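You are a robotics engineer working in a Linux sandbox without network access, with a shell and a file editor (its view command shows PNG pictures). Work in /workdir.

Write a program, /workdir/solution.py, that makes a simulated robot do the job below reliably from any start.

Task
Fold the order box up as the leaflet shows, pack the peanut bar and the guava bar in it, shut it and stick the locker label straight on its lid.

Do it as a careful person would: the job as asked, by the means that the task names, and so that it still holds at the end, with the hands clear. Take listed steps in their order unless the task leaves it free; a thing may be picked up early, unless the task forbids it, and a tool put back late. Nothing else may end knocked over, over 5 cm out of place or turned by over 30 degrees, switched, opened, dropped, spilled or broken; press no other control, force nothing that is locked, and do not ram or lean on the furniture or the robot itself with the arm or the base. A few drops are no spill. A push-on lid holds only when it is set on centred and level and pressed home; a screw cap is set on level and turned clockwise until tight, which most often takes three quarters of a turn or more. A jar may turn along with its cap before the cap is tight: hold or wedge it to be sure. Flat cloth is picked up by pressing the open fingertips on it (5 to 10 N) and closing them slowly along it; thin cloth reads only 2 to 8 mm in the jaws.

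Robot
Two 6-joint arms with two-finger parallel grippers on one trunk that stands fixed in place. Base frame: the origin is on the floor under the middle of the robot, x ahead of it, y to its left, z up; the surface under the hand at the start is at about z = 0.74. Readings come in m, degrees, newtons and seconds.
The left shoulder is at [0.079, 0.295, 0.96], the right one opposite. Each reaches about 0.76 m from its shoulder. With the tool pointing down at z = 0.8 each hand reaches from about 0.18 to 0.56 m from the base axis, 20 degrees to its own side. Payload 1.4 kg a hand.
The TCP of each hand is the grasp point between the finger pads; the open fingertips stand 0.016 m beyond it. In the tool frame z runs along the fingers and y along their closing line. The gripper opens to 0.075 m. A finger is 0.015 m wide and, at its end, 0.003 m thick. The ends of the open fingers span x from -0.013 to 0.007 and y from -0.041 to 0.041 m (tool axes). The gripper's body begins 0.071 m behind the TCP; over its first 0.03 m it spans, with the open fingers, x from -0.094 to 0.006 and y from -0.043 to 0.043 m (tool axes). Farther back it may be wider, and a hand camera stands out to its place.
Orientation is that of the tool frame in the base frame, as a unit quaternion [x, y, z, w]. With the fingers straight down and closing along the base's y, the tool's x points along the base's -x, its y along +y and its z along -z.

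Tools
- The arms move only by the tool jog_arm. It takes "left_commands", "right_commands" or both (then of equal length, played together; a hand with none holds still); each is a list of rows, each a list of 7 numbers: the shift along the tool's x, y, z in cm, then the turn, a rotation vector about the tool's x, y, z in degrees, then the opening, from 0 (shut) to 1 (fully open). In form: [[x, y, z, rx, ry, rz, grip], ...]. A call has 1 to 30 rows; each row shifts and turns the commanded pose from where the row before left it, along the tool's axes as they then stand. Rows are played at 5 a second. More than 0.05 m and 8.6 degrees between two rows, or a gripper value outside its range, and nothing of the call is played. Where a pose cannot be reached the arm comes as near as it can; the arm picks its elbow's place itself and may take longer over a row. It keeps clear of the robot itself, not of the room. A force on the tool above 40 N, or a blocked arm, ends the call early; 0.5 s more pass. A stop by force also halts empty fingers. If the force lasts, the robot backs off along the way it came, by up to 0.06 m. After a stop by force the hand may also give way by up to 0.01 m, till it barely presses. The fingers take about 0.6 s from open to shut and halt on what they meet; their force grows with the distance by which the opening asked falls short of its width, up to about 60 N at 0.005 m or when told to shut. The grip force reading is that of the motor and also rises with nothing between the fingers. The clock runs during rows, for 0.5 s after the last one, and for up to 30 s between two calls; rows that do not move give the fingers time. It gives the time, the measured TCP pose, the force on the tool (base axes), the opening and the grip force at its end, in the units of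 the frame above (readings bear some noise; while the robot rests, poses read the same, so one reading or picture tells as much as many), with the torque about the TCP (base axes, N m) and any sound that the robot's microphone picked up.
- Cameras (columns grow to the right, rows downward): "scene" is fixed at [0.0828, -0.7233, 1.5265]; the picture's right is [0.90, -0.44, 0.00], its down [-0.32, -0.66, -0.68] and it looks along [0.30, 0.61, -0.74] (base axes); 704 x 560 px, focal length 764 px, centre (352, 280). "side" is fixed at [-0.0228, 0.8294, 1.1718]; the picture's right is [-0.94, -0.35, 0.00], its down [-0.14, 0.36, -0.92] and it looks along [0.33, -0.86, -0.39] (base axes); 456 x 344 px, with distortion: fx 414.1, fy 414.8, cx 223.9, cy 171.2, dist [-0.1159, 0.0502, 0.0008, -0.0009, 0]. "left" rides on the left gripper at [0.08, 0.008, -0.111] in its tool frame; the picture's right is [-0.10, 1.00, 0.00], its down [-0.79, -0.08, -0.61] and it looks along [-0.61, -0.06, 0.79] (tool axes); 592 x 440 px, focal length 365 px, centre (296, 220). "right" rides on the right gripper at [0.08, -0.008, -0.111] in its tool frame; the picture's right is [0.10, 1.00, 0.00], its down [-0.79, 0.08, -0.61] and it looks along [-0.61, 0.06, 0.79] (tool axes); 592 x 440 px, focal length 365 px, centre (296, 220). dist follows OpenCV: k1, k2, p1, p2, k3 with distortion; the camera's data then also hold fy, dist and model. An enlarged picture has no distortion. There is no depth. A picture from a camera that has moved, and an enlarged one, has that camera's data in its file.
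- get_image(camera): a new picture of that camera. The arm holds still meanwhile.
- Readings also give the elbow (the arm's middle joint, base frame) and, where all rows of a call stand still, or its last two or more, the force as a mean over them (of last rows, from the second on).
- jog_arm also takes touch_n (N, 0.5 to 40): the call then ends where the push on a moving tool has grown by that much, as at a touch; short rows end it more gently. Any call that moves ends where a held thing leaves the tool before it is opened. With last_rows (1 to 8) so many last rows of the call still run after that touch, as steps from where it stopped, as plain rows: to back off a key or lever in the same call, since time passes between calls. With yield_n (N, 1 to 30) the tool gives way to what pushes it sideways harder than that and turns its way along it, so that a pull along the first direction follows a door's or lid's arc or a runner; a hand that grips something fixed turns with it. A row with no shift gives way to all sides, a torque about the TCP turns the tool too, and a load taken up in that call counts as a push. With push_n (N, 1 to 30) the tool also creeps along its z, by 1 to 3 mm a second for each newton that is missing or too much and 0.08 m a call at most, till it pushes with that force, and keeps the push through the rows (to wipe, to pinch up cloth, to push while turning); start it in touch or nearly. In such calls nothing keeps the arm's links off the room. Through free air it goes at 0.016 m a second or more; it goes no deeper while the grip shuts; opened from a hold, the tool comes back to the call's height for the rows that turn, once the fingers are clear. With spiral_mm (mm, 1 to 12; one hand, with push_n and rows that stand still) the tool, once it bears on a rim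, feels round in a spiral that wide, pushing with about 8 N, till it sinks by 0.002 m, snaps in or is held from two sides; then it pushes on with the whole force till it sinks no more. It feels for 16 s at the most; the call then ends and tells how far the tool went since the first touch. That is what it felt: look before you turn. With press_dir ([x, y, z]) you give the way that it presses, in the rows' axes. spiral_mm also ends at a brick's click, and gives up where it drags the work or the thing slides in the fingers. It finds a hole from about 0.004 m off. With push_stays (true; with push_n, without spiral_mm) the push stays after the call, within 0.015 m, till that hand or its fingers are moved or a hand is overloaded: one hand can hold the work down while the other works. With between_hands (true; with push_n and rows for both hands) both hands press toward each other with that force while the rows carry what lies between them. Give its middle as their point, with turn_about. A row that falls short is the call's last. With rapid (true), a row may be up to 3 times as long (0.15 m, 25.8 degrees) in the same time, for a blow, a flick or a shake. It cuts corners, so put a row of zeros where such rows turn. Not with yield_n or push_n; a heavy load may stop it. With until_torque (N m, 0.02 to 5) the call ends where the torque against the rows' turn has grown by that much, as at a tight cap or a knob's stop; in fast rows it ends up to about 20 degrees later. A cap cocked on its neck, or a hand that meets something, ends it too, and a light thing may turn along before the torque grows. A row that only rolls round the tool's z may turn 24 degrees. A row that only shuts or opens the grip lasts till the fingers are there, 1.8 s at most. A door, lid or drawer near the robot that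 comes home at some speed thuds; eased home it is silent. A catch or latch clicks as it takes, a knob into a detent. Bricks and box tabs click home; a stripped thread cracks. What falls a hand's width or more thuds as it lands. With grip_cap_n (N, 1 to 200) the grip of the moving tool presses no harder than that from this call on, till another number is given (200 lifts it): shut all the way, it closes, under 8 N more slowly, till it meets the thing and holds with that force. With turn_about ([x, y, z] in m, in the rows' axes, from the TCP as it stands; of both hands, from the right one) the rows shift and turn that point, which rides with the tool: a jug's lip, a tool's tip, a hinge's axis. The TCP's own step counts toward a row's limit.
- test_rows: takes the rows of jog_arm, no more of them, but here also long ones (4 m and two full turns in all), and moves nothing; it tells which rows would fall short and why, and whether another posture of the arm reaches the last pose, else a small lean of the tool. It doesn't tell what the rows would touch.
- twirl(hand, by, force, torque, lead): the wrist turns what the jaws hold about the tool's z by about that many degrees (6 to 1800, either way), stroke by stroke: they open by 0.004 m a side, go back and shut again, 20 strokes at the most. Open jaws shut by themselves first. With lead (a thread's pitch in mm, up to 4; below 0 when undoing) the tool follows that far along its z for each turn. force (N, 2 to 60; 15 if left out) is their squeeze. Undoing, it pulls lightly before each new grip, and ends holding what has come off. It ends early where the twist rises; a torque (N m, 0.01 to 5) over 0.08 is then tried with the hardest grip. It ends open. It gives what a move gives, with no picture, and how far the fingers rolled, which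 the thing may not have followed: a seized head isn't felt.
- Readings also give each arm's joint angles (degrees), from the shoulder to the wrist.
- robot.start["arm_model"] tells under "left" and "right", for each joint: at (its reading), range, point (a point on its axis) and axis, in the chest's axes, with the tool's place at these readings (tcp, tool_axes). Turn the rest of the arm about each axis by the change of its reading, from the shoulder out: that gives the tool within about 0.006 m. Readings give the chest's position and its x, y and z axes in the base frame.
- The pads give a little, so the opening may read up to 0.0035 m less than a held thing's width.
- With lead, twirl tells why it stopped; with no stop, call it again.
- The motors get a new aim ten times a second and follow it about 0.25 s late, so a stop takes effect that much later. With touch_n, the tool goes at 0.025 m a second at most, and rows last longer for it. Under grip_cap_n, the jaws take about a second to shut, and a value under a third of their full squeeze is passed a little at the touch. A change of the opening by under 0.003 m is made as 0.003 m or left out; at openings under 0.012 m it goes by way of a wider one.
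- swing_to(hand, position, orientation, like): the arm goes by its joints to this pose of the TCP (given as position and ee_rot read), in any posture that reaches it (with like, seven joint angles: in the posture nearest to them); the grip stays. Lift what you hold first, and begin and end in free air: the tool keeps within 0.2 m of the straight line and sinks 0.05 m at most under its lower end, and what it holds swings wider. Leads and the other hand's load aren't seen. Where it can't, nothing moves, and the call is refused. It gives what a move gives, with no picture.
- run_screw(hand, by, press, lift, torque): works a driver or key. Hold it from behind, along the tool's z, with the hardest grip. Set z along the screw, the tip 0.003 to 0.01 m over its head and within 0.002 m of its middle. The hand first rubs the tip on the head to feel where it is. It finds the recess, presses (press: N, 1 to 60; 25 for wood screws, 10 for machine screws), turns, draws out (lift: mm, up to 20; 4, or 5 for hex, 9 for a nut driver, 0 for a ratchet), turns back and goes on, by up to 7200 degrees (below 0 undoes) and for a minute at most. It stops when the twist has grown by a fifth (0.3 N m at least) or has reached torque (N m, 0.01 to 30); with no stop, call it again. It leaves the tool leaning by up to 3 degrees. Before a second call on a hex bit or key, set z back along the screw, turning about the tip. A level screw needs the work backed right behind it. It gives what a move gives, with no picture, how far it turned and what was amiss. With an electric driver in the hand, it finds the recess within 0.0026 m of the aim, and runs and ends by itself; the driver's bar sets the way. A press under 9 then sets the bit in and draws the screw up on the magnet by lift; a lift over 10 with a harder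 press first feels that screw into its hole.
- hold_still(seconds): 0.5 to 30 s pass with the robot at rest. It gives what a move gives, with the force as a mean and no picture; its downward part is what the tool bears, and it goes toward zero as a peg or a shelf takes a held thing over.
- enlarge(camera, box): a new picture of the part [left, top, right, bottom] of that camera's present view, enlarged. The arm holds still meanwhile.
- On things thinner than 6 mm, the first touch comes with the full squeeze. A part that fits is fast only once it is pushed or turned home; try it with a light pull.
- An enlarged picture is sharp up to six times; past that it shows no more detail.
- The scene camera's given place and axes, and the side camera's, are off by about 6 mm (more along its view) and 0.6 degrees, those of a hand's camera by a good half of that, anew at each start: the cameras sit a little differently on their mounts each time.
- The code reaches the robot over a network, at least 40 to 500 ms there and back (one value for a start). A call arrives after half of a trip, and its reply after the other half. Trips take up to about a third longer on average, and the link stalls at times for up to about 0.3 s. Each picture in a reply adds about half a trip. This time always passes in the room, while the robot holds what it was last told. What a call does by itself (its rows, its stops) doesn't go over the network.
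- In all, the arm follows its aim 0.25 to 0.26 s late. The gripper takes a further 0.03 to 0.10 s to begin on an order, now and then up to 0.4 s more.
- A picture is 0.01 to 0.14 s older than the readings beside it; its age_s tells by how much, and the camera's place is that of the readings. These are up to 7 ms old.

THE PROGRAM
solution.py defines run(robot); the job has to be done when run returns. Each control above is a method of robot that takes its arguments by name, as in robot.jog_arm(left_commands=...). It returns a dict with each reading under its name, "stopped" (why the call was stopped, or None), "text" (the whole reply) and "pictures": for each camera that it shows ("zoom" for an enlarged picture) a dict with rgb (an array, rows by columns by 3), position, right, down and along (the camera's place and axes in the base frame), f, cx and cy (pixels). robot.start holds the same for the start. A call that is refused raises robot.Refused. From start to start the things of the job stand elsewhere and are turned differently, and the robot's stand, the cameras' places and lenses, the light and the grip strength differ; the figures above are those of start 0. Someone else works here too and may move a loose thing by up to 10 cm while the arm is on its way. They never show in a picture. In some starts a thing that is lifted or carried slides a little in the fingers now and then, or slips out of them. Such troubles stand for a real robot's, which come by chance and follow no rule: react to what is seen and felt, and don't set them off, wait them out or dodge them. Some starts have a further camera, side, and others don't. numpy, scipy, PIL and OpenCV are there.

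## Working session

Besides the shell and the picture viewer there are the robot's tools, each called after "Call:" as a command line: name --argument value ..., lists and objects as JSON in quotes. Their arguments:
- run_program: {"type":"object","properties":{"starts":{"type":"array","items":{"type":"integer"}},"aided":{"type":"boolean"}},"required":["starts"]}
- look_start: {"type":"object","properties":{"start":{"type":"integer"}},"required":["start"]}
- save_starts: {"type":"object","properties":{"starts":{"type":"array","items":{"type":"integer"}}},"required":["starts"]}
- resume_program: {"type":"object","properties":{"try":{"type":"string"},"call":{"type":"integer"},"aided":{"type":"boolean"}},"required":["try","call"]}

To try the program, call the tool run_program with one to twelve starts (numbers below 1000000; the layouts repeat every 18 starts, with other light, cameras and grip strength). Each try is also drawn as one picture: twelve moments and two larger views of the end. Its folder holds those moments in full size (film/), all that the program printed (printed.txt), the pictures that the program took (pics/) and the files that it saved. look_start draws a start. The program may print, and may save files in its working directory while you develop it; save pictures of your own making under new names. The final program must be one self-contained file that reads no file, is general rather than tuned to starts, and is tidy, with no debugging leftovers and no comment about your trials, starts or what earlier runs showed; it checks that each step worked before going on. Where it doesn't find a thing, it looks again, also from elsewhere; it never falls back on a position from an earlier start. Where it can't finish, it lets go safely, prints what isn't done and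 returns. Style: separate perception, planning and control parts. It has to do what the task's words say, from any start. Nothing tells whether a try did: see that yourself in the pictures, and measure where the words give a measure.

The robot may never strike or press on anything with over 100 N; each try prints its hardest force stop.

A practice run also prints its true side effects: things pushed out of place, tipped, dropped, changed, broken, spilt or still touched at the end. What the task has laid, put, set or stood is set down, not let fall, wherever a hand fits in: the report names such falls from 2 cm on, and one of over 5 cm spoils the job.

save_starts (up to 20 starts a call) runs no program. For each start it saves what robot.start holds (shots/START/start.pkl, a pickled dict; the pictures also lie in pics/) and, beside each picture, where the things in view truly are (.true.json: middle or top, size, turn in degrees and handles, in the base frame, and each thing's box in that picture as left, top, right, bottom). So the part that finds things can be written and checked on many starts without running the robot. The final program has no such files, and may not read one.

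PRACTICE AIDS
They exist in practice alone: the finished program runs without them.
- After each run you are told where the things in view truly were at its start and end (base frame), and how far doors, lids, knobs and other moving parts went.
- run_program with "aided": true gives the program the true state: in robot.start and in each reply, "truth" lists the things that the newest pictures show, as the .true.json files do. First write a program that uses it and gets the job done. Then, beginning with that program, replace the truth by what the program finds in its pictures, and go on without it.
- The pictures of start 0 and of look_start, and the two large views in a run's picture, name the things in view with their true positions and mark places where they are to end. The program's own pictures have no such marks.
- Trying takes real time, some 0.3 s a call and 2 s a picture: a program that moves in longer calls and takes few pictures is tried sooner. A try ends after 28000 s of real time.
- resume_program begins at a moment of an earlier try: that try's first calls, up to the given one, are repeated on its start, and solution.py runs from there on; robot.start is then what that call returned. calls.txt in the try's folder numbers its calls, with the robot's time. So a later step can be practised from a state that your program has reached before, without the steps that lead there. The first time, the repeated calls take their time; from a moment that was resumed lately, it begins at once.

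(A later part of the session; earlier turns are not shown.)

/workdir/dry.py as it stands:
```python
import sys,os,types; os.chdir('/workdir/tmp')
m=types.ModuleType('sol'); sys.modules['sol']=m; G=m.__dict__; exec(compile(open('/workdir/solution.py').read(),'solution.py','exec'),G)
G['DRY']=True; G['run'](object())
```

```bash
cd /workdir && cat src/g0_body.py src/g1_hands.py
```

```text
# ==============================================================================================
# CONTROL: the soft arms, aimed so that the fingertips go where they should
# ==============================================================================================

BREAKAWAY = 0.15  # degrees of travel over which a joint's friction turns round


def trailing(side, q, slip):
    """The degrees by which each joint trails its command when it has last moved that way."""
    load = AS_BUILT[side].gravity_torque(q)
    band = [0.43, 0.27, 0.32, 0.85, 0.82, 0.68] + np.abs(load) * [0, 0.14, 0.14, 0.27, 0.49, 0]
    return band * slip + [-0.09, 0.07, -0.28, 0.22, -0.03, -0.01] + load * [0, -0.03, -0.01, -0.09, -0.34, 0]


def read_pose(reply, side):
    """Where the motors say that the fingertips are."""
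    return pose(Rotation.from_quat(reply[side + "_ee_rot"]).as_matrix(), reply[side + "_position"]) @ TCP_TO_TIP


class Arm:
    def __init__(self, side, reply):
        self.side, self.built = side, AS_BUILT[side]
        self.model = ArmModel(side, inv(read_pose(reply, side)) @ camera_pose(reply["pictures"][side]))
        self.slip = np.zeros(6)  # the way in which each joint has last moved
        self.vigour = 1.0  # the share of a planned push that it gives
        self.narrowest = 0.0  # the opening that counts as shut, on a soft thing
        self.read(reply)
        self.aimed_opening = min(self.opening, WIDEST)
        self.restart()

    def read(self, reply):
        q = joints_from_reading(self.side, reply[self.side + "_joint angles"])
        J = self.built.jacobian(q, TCP_TO_TIP[2, 3])
        finer = np.array(reply[self.side + "_position"]) - (self.built.forward(q) @ TIP_TO_TCP)[:3, 3]
        self.q = q + np.degrees(J.T @ np.linalg.solve(J @ J.T + 0.002 * np.eye(3), finer))
        self.opening, self.grip = reply[self.side + "_opening"], reply[self.side + "_finger_force"]
        self.reading = read_pose(reply, self.side)

    def restart(self):
        self.command, self.slip, self.trim, self.push = self.reading, np.zeros(6), np.zeros(6), np.zeros(3)
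        self.aim, self.aimed_q = self.tip, self.q.copy()

    @property
    def chain(self):
        return self.model.chain

    @property
    def true_joints(self):
        return self.q + self.model.error(self.q, self.slip)

    @property
    def tip(self):
        return self.chain.forward(self.true_joints)

    def command_for(self, tip, push):
        """The pose to ask for so that, past friction and give, the tips get there with that force."""
        q = self.chain.inverse(tip)
        q = q - self.model.error(q, np.zeros(6))
        self.slip = np.clip(self.slip + (q - self.aimed_q) / BREAKAWAY, -1, 1)
        self.aim, self.aimed_q, self.push = tip, q, push
        lead = trailing(self.side, q, self.slip) - self.model.play * self.slip + self.trim
        return self.built.forward(np.clip(q + lead + self.vigour * push @ self.built.give(q), JOINT_LOW - 3, JOINT_HIGH + 3))

    def make_up(self, share, most=4.0):
        """Trims the command by a share of what the joints lack, up to so many newtons' worth."""
        miss = share * (self.aimed_q - self.q - self.model.play * self.slip)
        slip = np.clip(self.slip + miss / BREAKAWAY, -1, 1)
        trim, self.slip = self.trim + miss - (slip - self.slip) * BREAKAWAY, slip
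        force = np.linalg.lstsq(self.built.give(self.q).T, trim, rcond=None)[0]
        self.trim = trim / max(1.0, np.linalg.norm(force) / most)

    def exerted(self):
        """The force of the fingertips, judged by how far the joints trail their commands."""
        lag = self.built.inverse(self.command) - self.q - trailing(self.side, self.q, self.slip)
        return np.linalg.lstsq(self.built.give(self.q).T, lag, rcond=None)[0]


class Body:
    """Both arms and the cameras."""

    def __init__(self, robot):
        self.robot = robot
        self.arms = {side: Arm(side, robot.start) for side in SIDES}
        self.heard = ""

    def call(self, name, **arguments):
        reply = getattr(self.robot, name)(**arguments)
        if "left_position" in reply:
            for arm in self.arms.values():
                arm.read(reply)
            self.heard += reply["text"]
        return reply

    def follow(self, **steps):
        """Leads one hand, or both together, through their steps."""
        now = {side: Step(self.arms[side].aim, self.arms[side].aimed_opening, self.arms[side].push) for side in steps}
        course = []
        for goals in zip(*steps.values()):
            goals = dict(zip(steps, goals))
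            count = 1
            for side, goal in goals.items():
                distance, angle = gap(now[side].tip, goal.tip)
                change = np.linalg.norm((goal.push - now[side].push) * [1, 1, 0.25])
                count = max(count, *np.ceil([distance / goal.pace, angle / 7, change / 1.5,
                                             abs(goal.opening - now[side].opening) / 0.025]).astype(int))
            course += [{side: Step(blend(now[side].tip, goal.tip, s), (1 - s) * now[side].opening + s * goal.opening,
                                   (1 - s) * now[side].push + s * goal.push) for side, goal in goals.items()}
                       for s in np.arange(1, count + 1) / count]
            now = goals
        if any(np.isnan(self.arms[side].chain.inverse(np.array([goals[side].tip for goals in course]))).any() for side in steps):
            raise Failure("out of the arm's reach")
        while course:
            course = course[self._play(course):]

    def _rows(self, goals):
        """The rows that take each hand on to its goal."""
        ends = {side: (self.arms[side].command, self.arms[side].command_for(goal.tip, goal.push))
                for side, goal in goals.items()}
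        count = max(int(max(distance / 0.048, angle / 8.3)) + 1 for distance, angle in (gap(*e) for e in ends.values()))
        rows = [{} for _ in range(count)]
        for side, (start, end) in ends.items():
            arm = self.arms[side]
            arm.aimed_opening = float(np.clip(goals[side].opening, arm.narrowest, WIDEST))
            for i, row in enumerate(rows):
                command = blend(start, end, (i + 1) / count)
                change, arm.command = TCP_TO_TIP @ inv(arm.command) @ command @ TIP_TO_TCP, command
                row[side] = [*(100 * change[:3, 3]).tolist(), *np.degrees(log_rot(change[:3, :3])).tolist(),
                             arm.aimed_opening / WIDEST]
        return rows

    def _play(self, course):
        """Plays as much of the course as one call takes and tells how many of its goals that was."""
        rows, reached = [], []
        while len(rows) < 26 and len(set(reached)) < len(course):
            more = self._rows(course[len(set(reached))])
            rows, reached = rows + more, reached + [len(set(reached)) + 1] * len(more)
        reply = self.call("jog_arm", **{side + "_commands": [row[side] for row in rows] for side in course[0]})
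        if not reply["stopped"] and "out of reach" not in reply["text"]:
            return reached[-1]
        for side in course[0]:
            if not self.regain(side) and "%s hand" % OTHER[side] not in reply["text"]:
                self.arms[side].restart()
        stop = re.search(r"row (\d+) \((left|right) hand\).*?(left the tool|force on the tool)", reply["stopped"] or "")
        if not stop or (stop[3] == "force on the tool" and not self._ease(stop[2], course)):
            raise Failure("a move " + reply["stopped"]) if reply["stopped"] else FellShort("a move fell short")
        return reached[min(int(stop[1]), len(rows)) - 1]

    def _ease(self, side, course):
        """Lets a hand press less hard if it only holds the work down; tells whether it does."""
        self.arms[side].vigour *= 0.75
        return len(course[0]) == 2 and self.arms[side].vigour > 0.5 and gap(course[0][side].tip, course[-1][side].tip)[0] < 1e-4

    def regain(self, side):
        """Makes the commanded pose known again, as is needed after a move that was cut short; tells whether that worked."""
        arm = self.arms[side]
        tcp, here = arm.reading @ TIP_TO_TCP, arm.reading
        try:
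            self.call("swing_to", hand=side, position=tcp[:3, 3].tolist(), like=joints_to_reading(side, arm.q),
                      orientation=Rotation.from_matrix(tcp[:3, :3]).as_quat().tolist())
        except self.robot.Refused:
            return False
        arm.restart()
        arm.command = here
        return True

    def check_arrival(self, side):
        """In free air, a hand that rests far from its aim has another commanded pose than is thought."""
        arm = self.arms[side]
        goal = Step(arm.aim, arm.aimed_opening)
        if gap(arm.tip, arm.aim)[0] > 0.006 and self.regain(side):
            self.follow(**{side: [goal] * 2})

    def squeeze(self, side, force, opening, rows=4):
        """Takes the fingers to this opening, with no more than this force from now on. What they hold is let go first."""
        if opening > self.arms[side].aimed_opening:
            self._move_fingers(side, opening, rows)
            rows = 1
        self._move_fingers(side, opening, rows, grip_cap_n=force)

    def _move_fingers(self, side, opening, rows, **options):
        arm, here = self.arms[side], self.arms[side].reading
        arm.aimed_opening, arm.narrowest = opening, 0.0
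        if self.call("jog_arm", **{side + "_commands": [[0.0] * 6 + [opening / WIDEST]] * rows}, **options)["stopped"]:
            arm.command = here

    def relax(self, side):
        """Aims the hand at where it is, so that it doesn't spring on when its fingers let go."""
        arm = self.arms[side]
        self.follow(**{side: [Step(arm.tip, arm.aimed_opening)]})

    def close_gently(self, side, force, openings):
        """Takes a light carton by way of these openings with no more than this force, and by narrower ones if it isn't felt."""
        arm = self.arms[side]
        for less in (0.0, 0.001, 0.003):
            self._move_fingers(side, openings[0] - less, 1, grip_cap_n=force)
            for opening in openings[1:]:
                self._move_fingers(side, opening - less, 2)
            if arm.grip > 0.7:
                break
        arm.narrowest = arm.aimed_opening

    def settle(self, side, tolerance=0.002, tries=2):
        """In free air, trims the command until the tips are at their aim."""
        arm = self.arms[side]
        for _ in range(tries):
            if np.linalg.norm((arm.tip - arm.aim)[:3, 3] * [1, 1, 0.4]) < tolerance:
                break
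            goal = Step(arm.aim, arm.aimed_opening)
            arm.make_up(0.6)
            try:
                self.follow(**{side: [goal] * 2})
            except Failure:
                return self.follow(**{side: [goal] * 2})
        arm.trim = np.zeros(6)
MIDDLE = np.array([0.38, 0.04, TABLE])  # of the work place


def lookout(side, bearing, distance=0.28):
    """A tip pose beside the work place from which the hand's camera looks over it."""
    way = np.array([cos(bearing), SIGN[side] * sin(bearing), 0.0])
    return pose(hand(SIGN[side] * bearing + 180, 30 * way), MIDDLE + distance * way + 0.19 * Z)


def sections(move):
    """The steps of a move, parted after each one at which the outcome is checked."""
    ends = [0] + [i + 1 for i, step in enumerate(move.steps[:-1]) if step.check] + [None]
    return [move.steps[a:b] for a, b in zip(ends, ends[1:])]


class Hands:
    """Planned moves of the two hands."""

    def __init__(self, body, world):
        self.body, self.world, self.arms = body, world, body.arms
        self.planner = Planner(world, body.arms)
        self.holding, self.last_way = None, (None, None)
        self.carrying = None  # the hand whose fingers have to stay shut
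        self.rests = {side: self._rests(side) for side in SIDES}

    def _rests(self, side):
        """The lookouts at which an arm may wait, each at the cost of what it hides from the scene camera."""
        eye, chain, moves = self.body.robot.start["pictures"]["scene"]["position"], self.arms[side].chain, []
        spots = MIDDLE + np.array(list(product((-0.07, 0.07), (-0.15, 0, 0.15), (0, 0.12))))
        sight = spots[:, None] + unit(eye - spots)[:, None] * np.arange(0, 0.8, 0.02)[:, None]
        for bearing, distance in product(range(70, 125, 10), (0.28, 0.34, 0.5, 0.62)):
            tip = lookout(side, bearing, distance)
            room = ball_gaps((sight, 0.0), arm_balls(chain, np.nan_to_num(chain.inverse(tip)), WIDEST))
            moves.append(Move(side, [Step(tip, WIDEST)], 5 * np.mean(room < 0) + ((bearing - 95) / 50) ** 2 + distance + 2 * (distance > 0.4)))
        return moves

    def travel(self, side, goal, opening=None, load=None):
        """Takes a hand through free air to the goal; where the robot cuts the way short, another one is taken from there."""
        for _ in range(2):
            with suppress(FellShort):
                return self._travel(side, goal, opening, load)
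        self._travel(side, goal, opening, load)

    def _travel(self, side, goal, opening, load):
        arm = self.arms[side]
        opening = arm.aimed_opening if opening is None else opening * (side != self.carrying)
        joints, _ = self.planner.way(side, goal, max(opening, arm.opening), load)
        tips = arm.chain.forward(joints)
        progress = np.r_[0, np.cumsum([max(d / 0.03, a / 6.5) for d, a in map(gap, tips[:-1], tips[1:])])]
        count = int(progress[-1]) + 2
        marks = np.r_[np.arange(1, count - 1), count - 1.3, count - 1] / (count - 1) * progress[-1]
        joints = np.array([np.interp(marks, progress, column) for column in joints.T]).T
        openings = np.interp(marks, [0, progress[-1] * 0.8 + 1e-9], [arm.aimed_opening, opening])
        arm.trim, arm.vigour = np.zeros(6), 1.0
        self.body.follow(**{side: [Step(tip, o, pace=0.04) for tip, o in zip(arm.chain.forward(joints), openings)]})
        self.body.check_arrival(side)

    def is_at(self, move):
        return gap(self.arms[move.side].aim, move.steps[0].tip)[0] < 0.01

    def rest(self, move):
        if not self.is_at(move):
            self.travel(move.side, move.steps[0].tip, WIDEST)

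    def park(self, *sides):
        for side in sides:
            self.rest(self.planner.best(self.rests[side], ()))

    def make_way(self, move):
        """Takes the other hand to a rest that is out of the way of this move."""
        self.rest(self.planner.best_beside(self.rests[OTHER[move.side]], (), move, 0.05))

    def approach(self, move):
        """Brings a hand to the start of its move; the other one makes way unless it holds the box."""
        self.last_way = move.side, move.note
        if not self.holding:
            self.make_way(move)
        self.travel(move.side, move.steps[0].tip, move.steps[0].opening)

    def with_present(self, holds):
        """The holds, and the one that is already taken if it is like one of them."""
        is_alike = self.holding and any((hold.side, hold.note) == (self.holding.side, self.holding.note) for hold in holds)
        return holds + [replace(self.holding, cost=-0.3)] if is_alike else holds

    def has_hold(self, hold):
        return bool(self.holding and hold) and self.holding.side == hold.side and self.holding.steps is hold.steps

    def take_hold(self, hold):
        self.lead(hold.side, hold.steps)
        self.holding = hold

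    def let_go(self):
        if self.holding:
            (first, *_, last), side, self.holding = self.holding.steps, self.holding.side, None
            opening = [Step(last.tip, first.opening, squeeze=FULL_GRIP)] * (first.opening != last.opening)
            self.lead(side, [Step(last.tip, last.opening), *opening, first])

    def is_resting(self, side):
        return any(map(self.is_at, self.rests[side]))

    def withdraw(self, side):
        """Takes a hand off whatever it bears on or pinches."""
        arm, other = self.arms[side], self.arms[OTHER[side]]
        if self.holding and self.holding.side == side:
            self.let_go()
        elif not self.is_resting(side):
            tip, opening = arm.tip, min(arm.opening + 0.015, WIDEST) * (side != self.carrying)
            steps = [Step(tip, arm.aimed_opening), Step(tip, opening, squeeze=FULL_GRIP)]
            moves = [Move(side, steps + [Step(shifted(drawn_back(tip, s * back), s * up * Z), opening) for s in (0.5, 1.0)], -back)
                     for back, up in ((0.06, 0.0), (0.05, 0.02), (0.025, 0.04), (0.0, 0.05), (0.02, 0.0), (0.0, 0.02))]
            move = self.planner.best_beside(moves, None, Move(other.side, [Step(other.tip, other.opening)]))
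            if self.is_resting(other.side):
                self.make_way(move)
            self.lead(side, move.steps)

    def free(self):
        """Takes both hands off the work, the holding one last, and to their rests."""
        for side in sorted(SIDES, key=lambda side: bool(self.holding) and self.holding.side == side):
            with suppress(Failure):
                self.withdraw(side)
        self.park(*SIDES)

    def lead(self, side, steps):
        arm, stretch = self.arms[side], []
        for step, following in zip(steps, steps[1:] + [None]):
            self.world.bend(step.angles)
            if step.box is not None:
                self.world.box = step.box
            if step.squeeze:
                self.body.squeeze(side, step.squeeze, step.opening)
                continue
            stretch.append(step)
            if step.exact or step.dwell or step.tracked or not following or following.squeeze:
                arm.trim = arm.trim * stretch[0].tracked
                for part in [stretch] + [[step, step]] * bool(step.tracked and step.dwell):
                    self.body.follow(**{side: part}, **self._bracing(side, part))
                    if step.tracked:
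                        arm.make_up(0.7)
                stretch = []
            if step.exact:
                self.body.settle(side)
            if step.dwell:
                self.body.call("hold_still", seconds=step.dwell)

    def _bracing(self, side, steps):
        """Steps for the holding hand, which takes up a part of the other's sideways push."""
        if not self.holding or self.holding.side == side:
            return {}
        held = self.holding.steps[-1]
        pushes = [step.push * [0.5, 0.5, 0] for step in steps]
        return {OTHER[side]: [replace(held, push=held.push - p / max(1, np.linalg.norm(p) / 6)) for p in pushes]}
```

```bash
cd /workdir && cat src/g2_eyes.py; grep -n "note" src/*.py
```

```text
def around(points, margin):
    return (np.reshape(points, (-1, 1, 3)) + margin * np.vstack([np.eye(3), -np.eye(3)])).reshape(-1, 3)


# Heading, lean and height of the left hand in the shots from which its arm is measured
SHOTS = [(-20, (10, 5), 0.17), (-90, (0, 0), 0.08), (-90, (-20, 25), 0.04), (-50, (20, 0), 0.03), (0, (-25, 0), 0.05),
         (10, (0, 35), 0.04), (60, (15, 20), 0.08), (80, (-10, 10), 0.03)]
SEARCHED = [np.array([x, y, TABLE]) for y in (0.35, 0.52, 0.1, -0.15, -0.35) for x in (0.35, 0.52)]


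class Eyes:
    """Takes pictures and keeps what is known of the work place up to date."""

    def __init__(self, hands):
        self.hands, self.body, self.world = hands, hands.body, hands.world
        self.first = self.body.robot.start["pictures"]
        self.fixed = {camera: np.eye(4) for camera in ("scene", "side") if camera in self.first}  # how each is misplaced
        self.white = {}

    def place(self, camera):
        if camera in SIDES:
            return self.body.arms[camera].tip @ self.body.arms[camera].model.mount
        return self.fixed[camera] @ camera_pose(self.first[camera])

    def view(self, camera, points=None):
        """A new view, enlarged to what it shows of these points."""
        first, size = self.first[camera], np.array(self.first[camera]["rgb"].shape[1::-1])
        low, high = 0 * size, size
        if points is not None:
            seen = apply(inv(self.place(camera)), points)
            pixels = np.clip([first["cx"], first["cy"]] + first["f"] * seen[:, :2] / np.maximum(seen[:, 2:], 0.001), 0, size)
            if np.ptp(pixels, axis=0).min() > 15:
                low, high = pixels.min(axis=0), pixels.max(axis=0)
        picture = self.body.call("enlarge", camera=camera, box=[int(a) for a in (*low, *high)])["pictures"]["zoom"]
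        if camera not in self.white:
            self.white[camera] = table_colour(picture)
        robot = np.vstack([np.column_stack(arm_balls(arm.chain, arm.true_joints, arm.opening)) for arm in self.body.arms.values()])
        return View(picture, self.place(camera), self.white[camera], (1.2, 0.4) if camera in SIDES else (0.2, 0.02), robot)

    def find_blank(self):
        """Finds the flat blank, and from it how the fixed cameras sit."""
        world = self.world
        for cameras in (["scene"], list(self.first)):
            views = [self.view(camera, around(WORK_AREA, 0.15)) for camera in cameras]
            fit = Fit(views[:1], search_box(views, world.angles, np.arange(-180, 180, 6)), world.angles)
            count, share = fit.refine((25, 16, 12, 8, 5, 3), 30, {}).support()
            if count > 80 and share > 0.45:
                break
        else:
            raise Failure("the flat box isn't seen")
        world.box = fit.box
        for camera in list(self.fixed):
            fit = self._shot(self.view(camera, around(world.corners(), 0.03)), (7, 0.7))
            if fit:
                self.fixed[camera] = fit.views[0].place @ inv(camera_pose(self.first[camera]))
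            elif camera != "scene":
                del self.fixed[camera]

    def _shot(self, view, doubt):
        """The fit of a camera's place to the flat blank; None if too little of that is seen."""
        view.doubt = doubt
        aligned = copy(view)
        aligned.place = align_to_blank(view, self.world.box)
        fits = [Fit([start], self.world.box, self.world.angles).refine((30, 22, 16, 11, 7, 5, 3, 2, 1.5, 1.5), 0.001, {})
                for start in (view, aligned)]
        fit = max(fits, key=lambda fit: np.prod(fit.support()))
        count, share = fit.support()
        return fit if count > 45 and share > 0.6 else None

    def measure_arms(self):
        """Learns the arms' errors from shots of the flat blank that each hand takes."""
        hands, world, shots = self.hands, self.world, {}
        for side in SIDES * 3:
            if side not in shots:
                taken = [shot for way in SHOTS for shot in self._take_shot(side, *way)]
                hands.park(side)
                if self.look(list(self.fixed)) < 0.0015 and len(taken) >= 5:
                    shots[side] = taken
        if len(shots) < 2:
            raise Failure("the hands' cameras don't show the flat box")
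        shift, self.misfit = calibrate({side: arm.model for side, arm in hands.arms.items()}, shots, world.box)
        self.fixed = {camera: shift @ misplacement for camera, misplacement in self.fixed.items()}
        world.box = shift @ world.box
        for arm in hands.arms.values():
            arm.aim, arm.aimed_q = arm.tip, arm.q.copy()
        hands.park(*SIDES)

    def _take_shot(self, side, heading, lean, height):
        arm, mirror, moves = self.body.arms[side], SIGN[side], []
        for ahead, aside, less in product((-0.05, -0.02, 0.01, 0.04), (0.0, 0.04, 0.08, 0.12), (0, 10, 25)):
            R = hand(mirror * (heading - less * np.sign(heading)), (lean[0], mirror * lean[1]))
            tip = pose(R, (self.world.box @ BLANK_MIDDLE)[:3, 3] + [ahead, mirror * aside, height])
            moves.append(Move(side, [Step(tip, WIDEST)], 3 * ahead - 5 * aside + less / 30))
        try:
            self.hands.travel(side, self.hands.planner.best(moves, ()).steps[0].tip, WIDEST)
        except Failure:
            return []
        fit = self._shot(self.view(side), (12, 4))
        return [(arm.q.copy(), arm.slip.copy(), fit)] if fit else []

    def survey(self):
        """Finds all that lies and stands round the box."""
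        world = self.world
        views = [self.view(camera) for camera in ("scene", *SIDES)]
        world.table_edge = max(find_table_edge(view) for view in views)
        merit, foot = find_leaflet(views)
        if merit < 0.55:
            views += map(self.view, self._from_above([np.array([0.66, y, TABLE + 0.07]) for y in (0.15, -0.1)]))
            merit, foot = find_leaflet(views)
        world.leaflet = foot if merit > 0.35 else None
        world.label = self.locate("label", world.label)
        for name in BARS:
            world.bars[name] = self.locate(name, world.bars.get(name))
        self.hands.park(*SIDES)

    def _overviews(self, place, face=Z):
        """Ways for a free hand to look down on a place: the more squarely on its face the better, with some chance among them."""
        moves, sides = [], [side for side in SIDES if side != self.hands.carrying]
        for side, heading, lean in product(sides, range(-120, 121, 30), leans(0, 20, 35, 50)):
            tip = pose(hand(heading, lean), place) @ pose(p=(0.03, 0, -0.19))
            slope = 1 - face @ unit((tip @ self.body.arms[side].model.mount)[:3, 3] - place)
            moves.append(Move(side, [Step(tip, WIDEST)], 2 * slope + np.hypot(*lean) / 80 + self.hands.planner.random.random() / 2))
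        return moves

    def _from_above(self, places):
        """Takes a hand to look down on each place of a list, which may grow meanwhile, and names its camera."""
        for _ in range(14):
            if places:
                try:
                    move = self.hands.planner.best(self._overviews(places.pop(0)), (), limit=3.0)
                    self.hands.approach(move)
                except Failure:
                    continue
                yield move.side

    def spot(self, camera, name, near=None, height=None, glimpses=None):
        """The pose of a bar or the label as one camera shows it, or None. Where only a part of it shows, that is a glimpse."""
        height = height or LOOKS[name][2]
        found = None if near is None else fit_thing(self.view(camera, around(near[:3, 3], 0.08)), name, height)
        if found is None:
            for place, _ in patches(self.view(camera), name, height)[:1]:
                found = fit_thing(self.view(camera, around(place[:3, 3], 0.09)), name, height)
                if glimpses is not None:
                    glimpses.insert(0, place[:3, 3])
        if name in BARS and near is not None and found is not None and found[:3, 0] @ near[:3, 0] < 0:
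            found = slid(found, (0, 0, 180))
        return found

    def locate(self, name, near=None, first=()):
        places = ([] if near is None else [near[:3, 3]]) + SEARCHED[::-1 if name == "label" else 1]
        for camera in in_turn(first, self.fixed, self._from_above(places)):
            found = self.spot(camera, name, near, glimpses=places)
            if found is not None:
                return found
        raise Failure("the %s isn't seen" % name)

    def is_in_box(self, name):
        middle = self.world.box[:3, 3]
        for camera in in_turn(SIDES, self.fixed, self._from_above([middle])):
            for place, _ in patches(self.view(camera, around(middle, 0.12)), name, TABLE + CARD + BAR[2])[:1]:
                if (np.abs((inv(self.world.box) @ place)[:2, 3]) < (0.05, 0.078)).all():
                    return True
        return False

    def held_strip(self, guess, move):
        """The pose of the label's strip in the hand that is about to make this move, which the other hand
        comes to look at; None if it isn't there."""
        for _ in range(3):
            with suppress(Failure):
                overview = self.hands.planner.best_beside(self._overviews(guess[:3, 3], guess[:3, 2]), (), move, 0.06)
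                if overview.cost < 6:
                    self.hands.travel(overview.side, overview.steps[0].tip, WIDEST)
            strip = fit_strip([self.view(camera, around(guess[:3, 3], 0.07)) for camera in (*self.fixed, *SIDES)], guess)
            if strip is not None:
                return strip
        return None

    def label_on(self, place):
        """The pose of the label if it is seen to lie about there, else None."""
        for camera in in_turn(self.fixed, SIDES, self._from_above([place[:3, 3]] * 2)):
            label = self.spot(camera, "label", place, place[2, 3])
            if label is not None and gap(label, place)[0] < 0.04:
                return label
        return None

    def look(self, cameras=None, reach=8):
        """Measures the box and its creases, and tells how far it has moved."""
        world = self.world
        cameras, fast = cameras or [*self.fixed, *SIDES], NAMES if world.is_flat else world.fast
        views = [self.view(camera, around(world.corners(), 0.04)) for camera in cameras]
        fit = fit_box(views, world.box, world.angles, world.worked, fast, reach)
        if fit.support()[1] < 0.85 and 5 < world.angles["bottom"] + world.angles["back"] < 60:
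            rocked = {**world.angles, "bottom": world.angles["back"], "back": world.angles["bottom"]}
            fit = better(fit, fit_box(views, world.box, rocked, world.worked, fast, reach))
        if fit.support()[1] < 0.55:
            views = [self.view(camera, around(world.corners(), 0.12)) for camera in cameras]
            box = search_box(views, world.angles, yaw_of(world.box) + np.arange(-42, 43, 6))
            fit = better(fit, fit_box(views, box, world.angles, world.worked, fast, 20))
            if fit.support()[1] < 0.3:
                raise Failure("the box isn't seen")
        distance = apart(fit.box, world.box)
        world.box, world.angles, world.worked = fit.box, fit.angles, {}
        return distance
src/d_plan.py:92:    note: object = None
src/d_plan.py:109:        self.setbacks = []  # the side and note of each move that has failed at the present stage
src/d_plan.py:171:                costs += [self.setbacks.count((side, move.note)) for move in own]
src/f1_moves.py:101:def pinch_hold(world, side, R, spot, force, panels, cost, note):
src/f1_moves.py:105:    return Move(side, steps, cost, note, panels)
src/g1_hands.py:75:        self.last_way = move.side, move.note
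src/g1_hands.py:82:        is_alike = self.holding and any((hold.side, hold.note) == (self.holding.side, self.holding.note) for hold in holds)
src/h_job.py:388:        self.label_taken = move.side, inv(label_grip(*move.note)) @ HANGING_STRIP
```

```bash
cd /workdir && cat src/c4_armmodel.py; sed -n 70,115p src/d_plan.py; grep -n "misfit" src/*.py dev/*.py | head; grep -n "def first_folds" -A48 src/f1_moves.py
```

```text
class ArmModel:
    """How an arm and its camera differ from what the motors tell. The rows of its values are the
    joints' offsets, their sag under gravity, their play, and how base and camera are misplaced."""

    USUAL = np.array([[0] * 6, [0, 0.05, 0.16, 0.36, 0.05, 0], [-0.21, -0.07, -0.05, 0.13, 0.11, 0.16],
                      [0, 0, 1, 0, -0.7, 0], [0] * 6], float)
    SPREAD = np.array([[0.5, 0.7, 0.8, 3, 3, 3], [0.01, 0.02, 0.06, 0.1, 0.2, 0.01], [0.04] * 6,
                       [12, 8, 3, 0.4, 0.5, 0.1], [3.5, 3.5, 5, 0.35, 0.35, 0.35]])

    def __init__(self, side, mount):
        self.side, self.given_mount = side, mount
        self.adopt(self.USUAL)

    def adopt(self, values):
        self.values = values.reshape(5, 6)
        self.offsets, self.sag, self.play, base, camera = self.values
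        self.chain, self.mount = Chain(self.side, nudge(base)), self.given_mount @ nudge(camera)

    def error(self, q, slip):
        return self.offsets + self.sag * self.chain.gravity_torque(q) + self.play * slip


def camera_pose(picture):
    U, _, V = np.linalg.svd(np.array([picture["right"], picture["down"], picture["along"]]).T)
    return pose(U @ V, picture["position"])


FINGER_POINTS = np.array([[0.0068, -0.0388, -0.0025], [0.0068, 0.0388, -0.0025]])  # as the hand's camera sees them, wide open


def find_fingertips(views, expected):
    """The pixels of the two fingertips, which stay dark and in place in all of a hand's views."""
    shade, tips = np.percentile([view.image[..., 0] for view in views], 70, axis=0).astype(np.float32), []
    for middle in expected:
        pixels = middle + grid(np.arange(-45, 45, 0.25), np.arange(-45, 45, 0.25), 0)[..., 1::-1]
        part = views[0].sample(pixels, shade)
        low, high = cv2.erode(part, np.ones((21, 21))), cv2.dilate(part, np.ones((21, 21)))
        dark = np.where(high - low > 0.2, part < (low + high) / 2, part < 0.5).astype(np.uint8)
        outline = max(cv2.findContours(dark, cv2.RETR_EXTERNAL, cv2.CHAIN_APPROX_NONE)[0], key=cv2.contourArea)[:, 0]
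        outline = pixels[outline[:, 1], outline[:, 0]]
        top = outline[:, 1].min()
        tips.append([outline[outline[:, 1] < top + 1.5, 0].mean(), top])
    return np.array(tips)


def calibrate(models, shots, anchor):
    """Fits the arms' models to shots of the flat blank, each with its joint angles, slip and fit.
    Tells by what pose the whole scene has to be moved along the table to suit the arms."""
    tips, weights = {}, {}
    for side, model in models.items():
        view = shots[side][0][2].views[0]
        tips[side] = find_fingertips([fit.views[0] for _, _, fit in shots[side]],
                                     view.project(apply(view.place @ inv(model.mount), FINGER_POINTS)))
        spreads = [fit.spread[-6:, -6:] + np.diag(np.repeat([0.4, 0.09], 3) ** 2) for _, _, fit in shots[side]]
        weights[side] = np.linalg.cholesky(np.linalg.inv(spreads))

    def misses(values):
        parts, shift = [values[:3] / [12, 12, 0.6]], slid(anchor, values) @ inv(anchor)
        for (side, model), own in zip(models.items(), values[3:].reshape(2, -1)):
            model.adopt(own)
            q, slip, fits = (np.array(column) for column in zip(*shots[side]))
            places = model.chain.forward(q + model.error(q, slip)) @ model.mount @ FOCUS
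            off = np.array([inv(shift @ fit.views[0].place @ FOCUS) for fit in fits]) @ places
            off = np.hstack([off[:, :3, 3] / MM, np.degrees(log_rot(off[:, :3, :3]))])
            view = fits[0].views[0]
            parts += [(model.values - model.USUAL) / model.SPREAD, np.einsum("ni,nij->nj", off, weights[side]),
                      (view.project(apply(view.place @ inv(model.mount), FINGER_POINTS)) - tips[side]) / 0.5]
        return np.concatenate([part.ravel() for part in parts])

    values = least_squares(misses, np.r_[0, 0, 0, np.tile(ArmModel.USUAL.ravel(), 2)], max_nfev=5).x
    values = least_squares(misses, values, loss="soft_l1", f_scale=2.5, max_nfev=5).x
    return slid(anchor, values) @ inv(anchor), misses(values).std()

@dataclass
class Step:
    """A waypoint of the fingertips."""
    tip: np.ndarray
    opening: float = 0.0
    push: np.ndarray = field(default_factory=lambda: np.zeros(3))  # the force that they exert there
    angles: dict = field(default_factory=dict)  # the creases that have moved by then
    pace: float = 0.008  # the way covered in one row
    exact: bool = False  # whether the arm is trimmed onto this step before it goes on
    dwell: float = 0.0  # the seconds for which it then waits, so that a crease sets
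    tracked: bool = False  # whether what the load takes from this step is made up in the next
    squeeze: float = 0.0  # if given, the fingers take their opening at rest, and from then on grip no harder than this
    check: bool = False  # whether the move goes on from here only once the outcome has been checked
    box: np.ndarray = None  # where the box is by then, if it is taken along


@dataclass
class Move:
    side: str
    steps: list
    cost: float = 0.0
    note: object = None
    pinches: list = None  # the panels between the fingers of a hand that holds the box


def moved(steps, by):
    return [replace(step, tip=by @ step.tip, push=by[:3, :3] @ step.push) for step in steps]


def columns(steps):
    """The tip poses, openings and pushes of these steps."""
    return [np.array([getattr(step, part) for step in steps]) for part in ("tip", "opening", "push")]


class Planner:
    def __init__(self, world, arms):
        self.world, self.arms = world, arms
        self.random = np.random.default_rng(0)
        self.setbacks = []  # the side and note of each move that has failed at the present stage

    def obstacles(self, step):
        world = self.world
        blocks = dict(world.blocks(), shelf=SHELF)
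        if world.box is not None:
            frames = panel_frames({**world.angles, **step.angles}, world.box if step.box is None else step.box)
src/g2_eyes.py:81:        shift, self.misfit = calibrate({side: arm.model for side, arm in hands.arms.items()}, shots, world.box)
dev/b_harness.py:110:    log('   cal %.2f'%s.misfit,*(rr(a.model.values[3,:5],1) for a in s.body.arms.values()),'G',dpose(s.world.box,B) if B is not None else '')
124:def first_folds(world, goal, press=8.5):
125-    """Ways to break both wall creases while the back wall is held down: the bottom is tipped up
126-    by the front wall's edge, then the front wall is pinched and bent as the bottom goes down.
127-    Without the hold, the hand then takes the box to the goal."""
128-    hinge, moves = Hinge(world, "bottom"), []
129-    for side, along, flip, upright in product(SIDES, (-70, -50, -30, 30, 50, 70), (1, -1), (0, 8)):
130-        finger = OuterFinger(hinge, 171.8, along, flip, upright=upright)
131-        if -0.015 < hinge.point(along, finger.width, 0)[0] - world.table_edge < 0.022:
132-            continue
133-        steps = finger.bite(34, press)
134-        steps += [finger.under(7, 10 - 1.3 * upright, 18, 55, 0, clear=10), finger.under(7, 10, 18, 55, 0, 3),
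135-                  finger.under(20, 14, 18, 55, 0.5, 3), finger.under(35, 22, 20, 50, 1, 2),
136-                  finger.under(55, 35, 26, 30), finger.under(55, 35, 26, 3), finger.under(55, 35, 26, 0)]
137-        states = [{"bottom": tipped, "front": bent}
138-                  for tipped, bent in ((55, 0), (68, 0), (55, 15), (35, 45), (15, 75), (15, 85), (25, 65), (35, 50))]
139-        folds = carried(world, "front", steps[-2], states)
140-        folds[1].dwell = folds[5].dwell = 5.0
141-        folds[-1].check = True
142-        held = inv(world.frames(**states[-1])["front"]) @ folds[-1].tip
143-        tipped, level = {"bottom": 15.0, "front": 50.0, "back": 15.0}, {"bottom": 0.0, "front": 62.0, "back": 30.0}
144-        steps += folds
145-        for share, state in ((0.1, tipped), (0.5, {**level, "bottom": 4.0}), (1.0, level)):
146-            box = blend(world.box, goal, share)
147-            steps.append(Step(panel_frames(state, box)["front"] @ held, angles=state, box=box))
148-        steps += [replace(steps[-1], opening=0.04), Step(drawn_back(steps[-1].tip, 0.04), 0.04, angles={**level, "front": 47.0}, box=goal)]
149-        moves.append(Move(side, steps, (along / 80) ** 2 + upright / 20, (along, flip, upright)))
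150-    return moves
151-
152-
153-def finger_hull(opening=0.0):
154-    """Points along the edges of the two fingers, from the tip pose."""
155-    depth = np.arange(0, 66, 4.0)
156-    thick = np.interp(depth, [0, 25, 65], [3, 7, 24]) + opening / MM / 2
157-    return MM * np.vstack([np.column_stack([x + 0 * depth, s * thick, -depth])
158-                           for x in (6, -6 - 0.73 * depth) for s in (1, -1)])
159-
160-
161-FINGER_END = finger_hull()[finger_hull()[:, 2] == 0]
162-
163-
164-def against(frame, name, tip, away, face=-1):
165-    """The tip pose, backed away just so far that shut fingers stay off the panel's lower (-1) or
166-    upper face; and the point of the blank at which they then touch it."""
167-    corners = cv2.convexHull(PANELS[name].outline[:, :2].astype(np.float32))[:, 0]
168-    edges = np.roll(corners, -1, axis=0) - corners
169-    inward = np.column_stack([-edges[:, 1], edges[:, 0]])
170-    shifts = np.outer(np.arange(0, 0.05, 0.001), away)
171-    hull = apply(inv(frame) @ tip, finger_hull()) + (shifts @ frame[:3, :3])[:, None]
172-    covered = (hull[..., :2] @ inward.T >= (corners * inward).sum(axis=1)).all(axis=-1)
```

```bash
cd /workdir && grep -n "FAIL" runs/124_*/log.txt | head -20; grep -n "\.note" dev/*.py dry.py | head; df -h /workdir | tail -1; du -sh runs
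```

```text
runs/124_start156/log.txt:18:97 127s   FAIL the finger slipped off the front edge ['break_creases']
runs/124_start169/log.txt:11:66 96s   FAIL the peanut bar isn't in the fingers ['break_creases', 'place_blank', 'shift_bar', 'carry_bar']
runs/124_start171/log.txt:95:624 929s   FAIL the peanut bar isn't in the fingers ['pack', 'carry_bar']
runs/124_start174/log.txt:20:98 151s   FAIL the finger slipped off the front edge ['break_creases']
runs/124_start178/log.txt:140:895 1650s   FAIL the tuck flap isn't bent far enough ['shut_lid']
dev/b_harness.py:131:    return f'{m.side[0].upper()} {m.note} c{m.cost:.1f} '+' '.join(f'{k}:{v[0]}@{v[1]}' for k,v in o.items())+f' margin{mg:.0f}'*int(mg<8)
dev/b_harness.py:136:        o.append((min(j.min(),sh.min()*1e3-8),m.side,m.note,'step',int(j.argmin()),rr(q[j.argmin()]),'own',int(sh.argmin()),int(sh.min()*1e3)))
/dev/vda        252G   21G   61G  26% /
20G	runs
```

```bash
cd /workdir && for s in 156 174; do echo == $s; sed -n 8,30p runs/124_start$s/log.txt | cut -c1-220; done; echo; for d in runs/124_*; do echo $d $(grep -m1 -n "first_folds\|break_creases" $d/log.txt | cut -c1-160); done; sed -n 1,100p src/f1_moves.py
```

```text
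== 156
57 64s == 1 breaking the creases (real 81 cpu 6)
57 64s  # slide_blank L ((35, 185), 0, (0, 0)) c0.6 
57 64s  #  beside R ((0, -185), 0, (0, 0)) c0.5 
61 81s    look 0.96 box 407,140,11.5
67 88s    look 0.95 box 430,97,1.0
67 88s  # slide_blank L ((35, 185), 0, (0, 0)) c0.5 
67 88s  #  beside R ((0, -185), 0, (0, 0)) c0.6 
69 91s    regain left 0,6,2 
79 100s    look 0.93 box 443,67,-6.0
79 100s  # first_folds L (-30, 1, 0) c3.4 ARM:10@29 | hold R (100, -40, 1.5) c0.4 
97 127s   FAIL the finger slipped off the front edge ['break_creases']
108 143s  # first_folds L (-30, 1, 8) c3.5 ARM:12@29 | hold R (100, -40, 1.5) c0.4 
117 165s    look 0.92 box 445,71,-5.6
125 178s    look 0.89 TILT8 bottom=8
132 206s    WAY right 5.5 rest ARM:6@2
137 212s    look 0.92 TILT37 bottom=37 front=47
144 223s    look 0.91 box 381,40,-0.4 bottom=0 front=43 back=27?
144 223s == 2 front wall (real 356 cpu 29)
144 223s  # front_wall_folds L (-60, (-12, 25), 40) c0.6  | hold R (25, -50, 1.5, 90) c0.0 
159 242s    look 0.93 front=138 lfe=-5 rfe=-5
164 244s    look 0.94 front=140 lfe=-10 rfe=-10
169 245s    look 0.93 front=143 lfe=-17 rfe=-17
174 247s    look 0.93 front=146 lfe=-25 rfe=-25
== 174
58 77s    edge 0.296 leaflet 810,96,-3.0
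58 77s == 1 breaking the creases (real 88 cpu 6)
58 77s  # slide_blank L ((35, 185), 0, (0, 0)) c0.6 
58 77s  #  beside R ((0, -185), 0, (0, 0)) c0.5 
61 97s    regain right -6,-4,-1 
64 98s    look 0.98 box 409,138,11.6
70 107s    look 0.97 box 432,96,0.5
70 107s  # slide_blank L ((35, 185), 0, (0, 0)) c0.5 
70 107s  #  beside R ((0, -185), 0, (0, 0)) c0.6 
80 119s    look 0.97 box 445,66,-6.8
80 119s  # first_folds L (-30, 1, 0) c3.0 ARM:12@29 | hold R (100, -40, 1.5) c0.4 
98 151s    look 0.93 TILT2
98 151s   FAIL the finger slipped off the front edge ['break_creases']
109 170s  # first_folds L (-30, 1, 8) c3.1 ARM:14@29 | hold R (100, -40, 1.5) c0.4 
113 188s    look 0.93 back=2
118 195s    look 0.98 box 449,70,-6.3 TILT2
125 209s    look 0.92 TILT10 bottom=10 back=-0
132 240s    WAY right 4.9 rest ARM:12@2
137 247s    look 0.94 TILT36 bottom=36 front=48
144 259s    look 0.92 box 384,40,-0.3 bottom=0 front=44? back=29?
144 259s == 2 front wall (real 399 cpu 29)
144 259s  # front_wall_folds L (-60, (-12, 25), 40) c0.5  | hold R (25, -50, 1.5, 90) c0.0 
159 282s    look 0.96 front=137 lfe=-5 rfe=-5

runs/124_start156 17:79 100s # first_folds L (-30, 1, 0) c3.4 ARM:10@29 | hold R (100, -40, 1.5) c0.4
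runs/124_start157 26:126 189s # first_folds L (70, 1, 0) c3.4 ARM:15@29 | hold R (100, 40, 1.5) c0.4
runs/124_start159 19:90 124s # first_folds L (-50, 1, 0) c3.2 | hold R (100, -75, 1.5) c0.4 margin2
runs/124_start165 11:56 87s # first_folds L (50, 1, 0) c1.1 | hold R (100, 40, 1.5) c0.7
runs/124_start166 15:98 163s # first_folds L (50, 1, 0) c2.4 ARM:16@29 | hold R (100, 40, 1.5) c0.4
runs/124_start167 13:87 139s # first_folds L (50, 1, 0) c2.8 ARM:15@29 | hold R (100, 40, 1.5) c0.4
runs/124_start168 19:99 159s # first_folds L (-30, 1, 0) c3.5 | hold R (100, -75, 1.5) c0.4 margin8
runs/124_start169 11:66 96s FAIL the peanut bar isn't in the fingers ['break_creases', 'place_blank', 'shift_bar', 'carry_bar']
runs/124_start171 21:104 150s # first_folds L (50, 1, 8) c2.9 ARM:16@29 | hold R (100, 40, 1.5) c0.4
runs/124_start172 17:101 188s # first_folds L (50, 1, 0) c3.1 ARM:14@29 | hold R (100, 40, 1.5) c0.4
runs/124_start174 18:80 119s # first_folds L (-30, 1, 0) c3.0 ARM:12@29 | hold R (100, -40, 1.5) c0.4
runs/124_start178 25:135 264s # first_folds L (70, 1, 8) c2.6 | hold R (100, 40, 1.5) c0.2
class Hinge:
    """A crease as it stands in the room. Angle 0 is in line with the parent panel."""

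    def __init__(self, world, name, **moved):
        panel = PANELS[name]
        frame = world.frames(**moved).get(panel.parent, world.box)
        self.name, self.pivot = name, apply(frame, panel.pivot)
        self.axis, self.outward, self.up = (frame[:3, :3] @ d for d in (panel.axis, panel.outward, Z))
        self.moment = world.crease_strength * np.ptp(panel.outline @ panel.axis)

    def ray(self, angle):
        return cos(angle) * self.outward + sin(angle) * self.up

    def point(self, along, radius, angle, above=0.0):
        return self.pivot + (along * self.axis + radius * self.ray(angle) + above * self.ray(angle + 90)) * MM

    def resistance(self, angle, radius):
        """The force with which the crease is bent on, at this angle and radius."""
        return self.moment / (radius * MM) * self.ray(angle + 90)


def astride(hinge, angle, flip, slant=0.0):
    """A hand that points down a panel at this angle with a finger on either face, leaning by
    the slant along the crease. Flip tells which finger is on the upper face."""
    y, z = flip * hinge.ray(angle + 90), -cos(slant) * hinge.ray(angle) - sin(slant) * hinge.axis
    return np.column_stack([np.cross(y, z), y, z])


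def drawn_back(tip, by):
    return tip @ pose(p=(0.0, 0.0, -by))


@dataclass
class OuterFinger:
    """An open hand over a panel's free edge that works it with the pad of its outer finger.
    The tilt is the hand's lean away from the crease; lengths are in mm."""
    hinge: Hinge
    width: float
    along: float
    flip: int
    slant: float = 0.0
    upright: float = 0.0  # how much less it tilts on its way down, where there is little room

    def step(self, point, tilt, opening, **more):
        R = astride(self.hinge, 90 - tilt, self.flip, self.slant)
        return Step(shifted(standing(R, point), self.flip * R[:, 1] * opening * MM / 2), opening * MM, **more)

    def bite(self, angle, press=7.0):
        """The fingertip comes down beside the flat panel, bears against its cut edge and
        carries that up until the crease has given; it then lets the panel down again."""
        hinge = self.hinge

        def at(beyond, lifted=0.0, above=-2.0, **more):
            point = hinge.point(self.along, self.width + beyond, lifted, above)
            return self.step(point, 7 - self.upright * (beyond > 5), 55, **more)

        def carrying(lifted, effort, force=press):
            push = effort * hinge.resistance(lifted, self.width) - force * hinge.ray(lifted)
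            return at(-1, lifted, push=push, angles={hinge.name: lifted}, pace=0.007)

        tilting = [at(6, push=-8 * Z), *[at(5, push=-8 * Z - 3 * hinge.outward)] * 2, at(0, push=-5 * Z - 9 * hinge.outward)]
        landed = at(7, push=-2.5 * Z, pace=0.003)
        return [at(8, above=30), at(8, above=8, exact=True), landed, *(tilting if self.upright else [landed] * len(tilting)),
                at(0, push=-1.5 * Z - 9 * hinge.outward), at(-1, push=-1.5 * Z - 9 * hinge.outward),
                at(-1, push=-1.5 * Z - press * hinge.outward),
                *(carrying(a, min(1.2, a / 12)) for a in span(3, angle, 11)),
                carrying(angle / 2, 0.3, press / 2), carrying(angle / 3, 0, 0), at(10, angle / 3, check=True)]

    def under(self, angle, tilt, overlap, opening, effort=1.0, press=0.0, clear=0.0, **more):
        """The finger behind the panel at this angle, reaching past its edge by the overlap."""
        hinge, radius = self.hinge, self.width
        if angle < 90 - tilt:
            point = hinge.point(self.along, radius, angle, -1.5) - overlap * MM * hinge.ray(90 - tilt)
        else:
            radius -= overlap
            point = hinge.point(self.along, radius, angle, -1.5)
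        push = effort * hinge.resistance(angle, radius) - press * hinge.ray(angle)
        return self.step(point + clear * MM * hinge.outward, tilt, opening, push=push, angles={hinge.name: angle}, **more)


def press_holds(world, spots, force=18.0, aside=0.0, above=0.04):
    """Ways to press the box down at any of the spots (box frame, mm), coming from so far aside and above.
    A spot that also has a direction is pressed with open fingers that stand apart that way."""
    moves = []
    for spot in spots:
        level = world.levelled if spot[0] < 56 else {}
        if len(spot) == 3:
            opening, hands = 0.0, [hand(*way) for way in product(range(-150, 180, 30), leans(0, 20, 35, 48))]
        else:
            opening, hands = 0.06, [world.box[:3, :3] @ rot(Z, spot[3] + turn) @ hand(0, (lean, 0))
                                    for turn, lean in product((90, -90), range(-40, 41, 10))]
        for R in hands:
            tip = standing(R, apply(world.box, np.array(spot[:3]) * MM), opening)
            start = shifted(tip, np.sign(spot[1]) * aside * world.box[:3, 1] + above * Z)
            steps = [Step(start, opening), Step(shifted(tip, (0.004 + aside / 6) * Z), opening),
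                     Step(tip, opening, pace=0.003), Step(tip, opening, -force * Z, level)]
            moves += [Move(side, steps, 1.3 * (1 - R[2, 2] ** 2), spot) for side in SIDES]
    return moves
```

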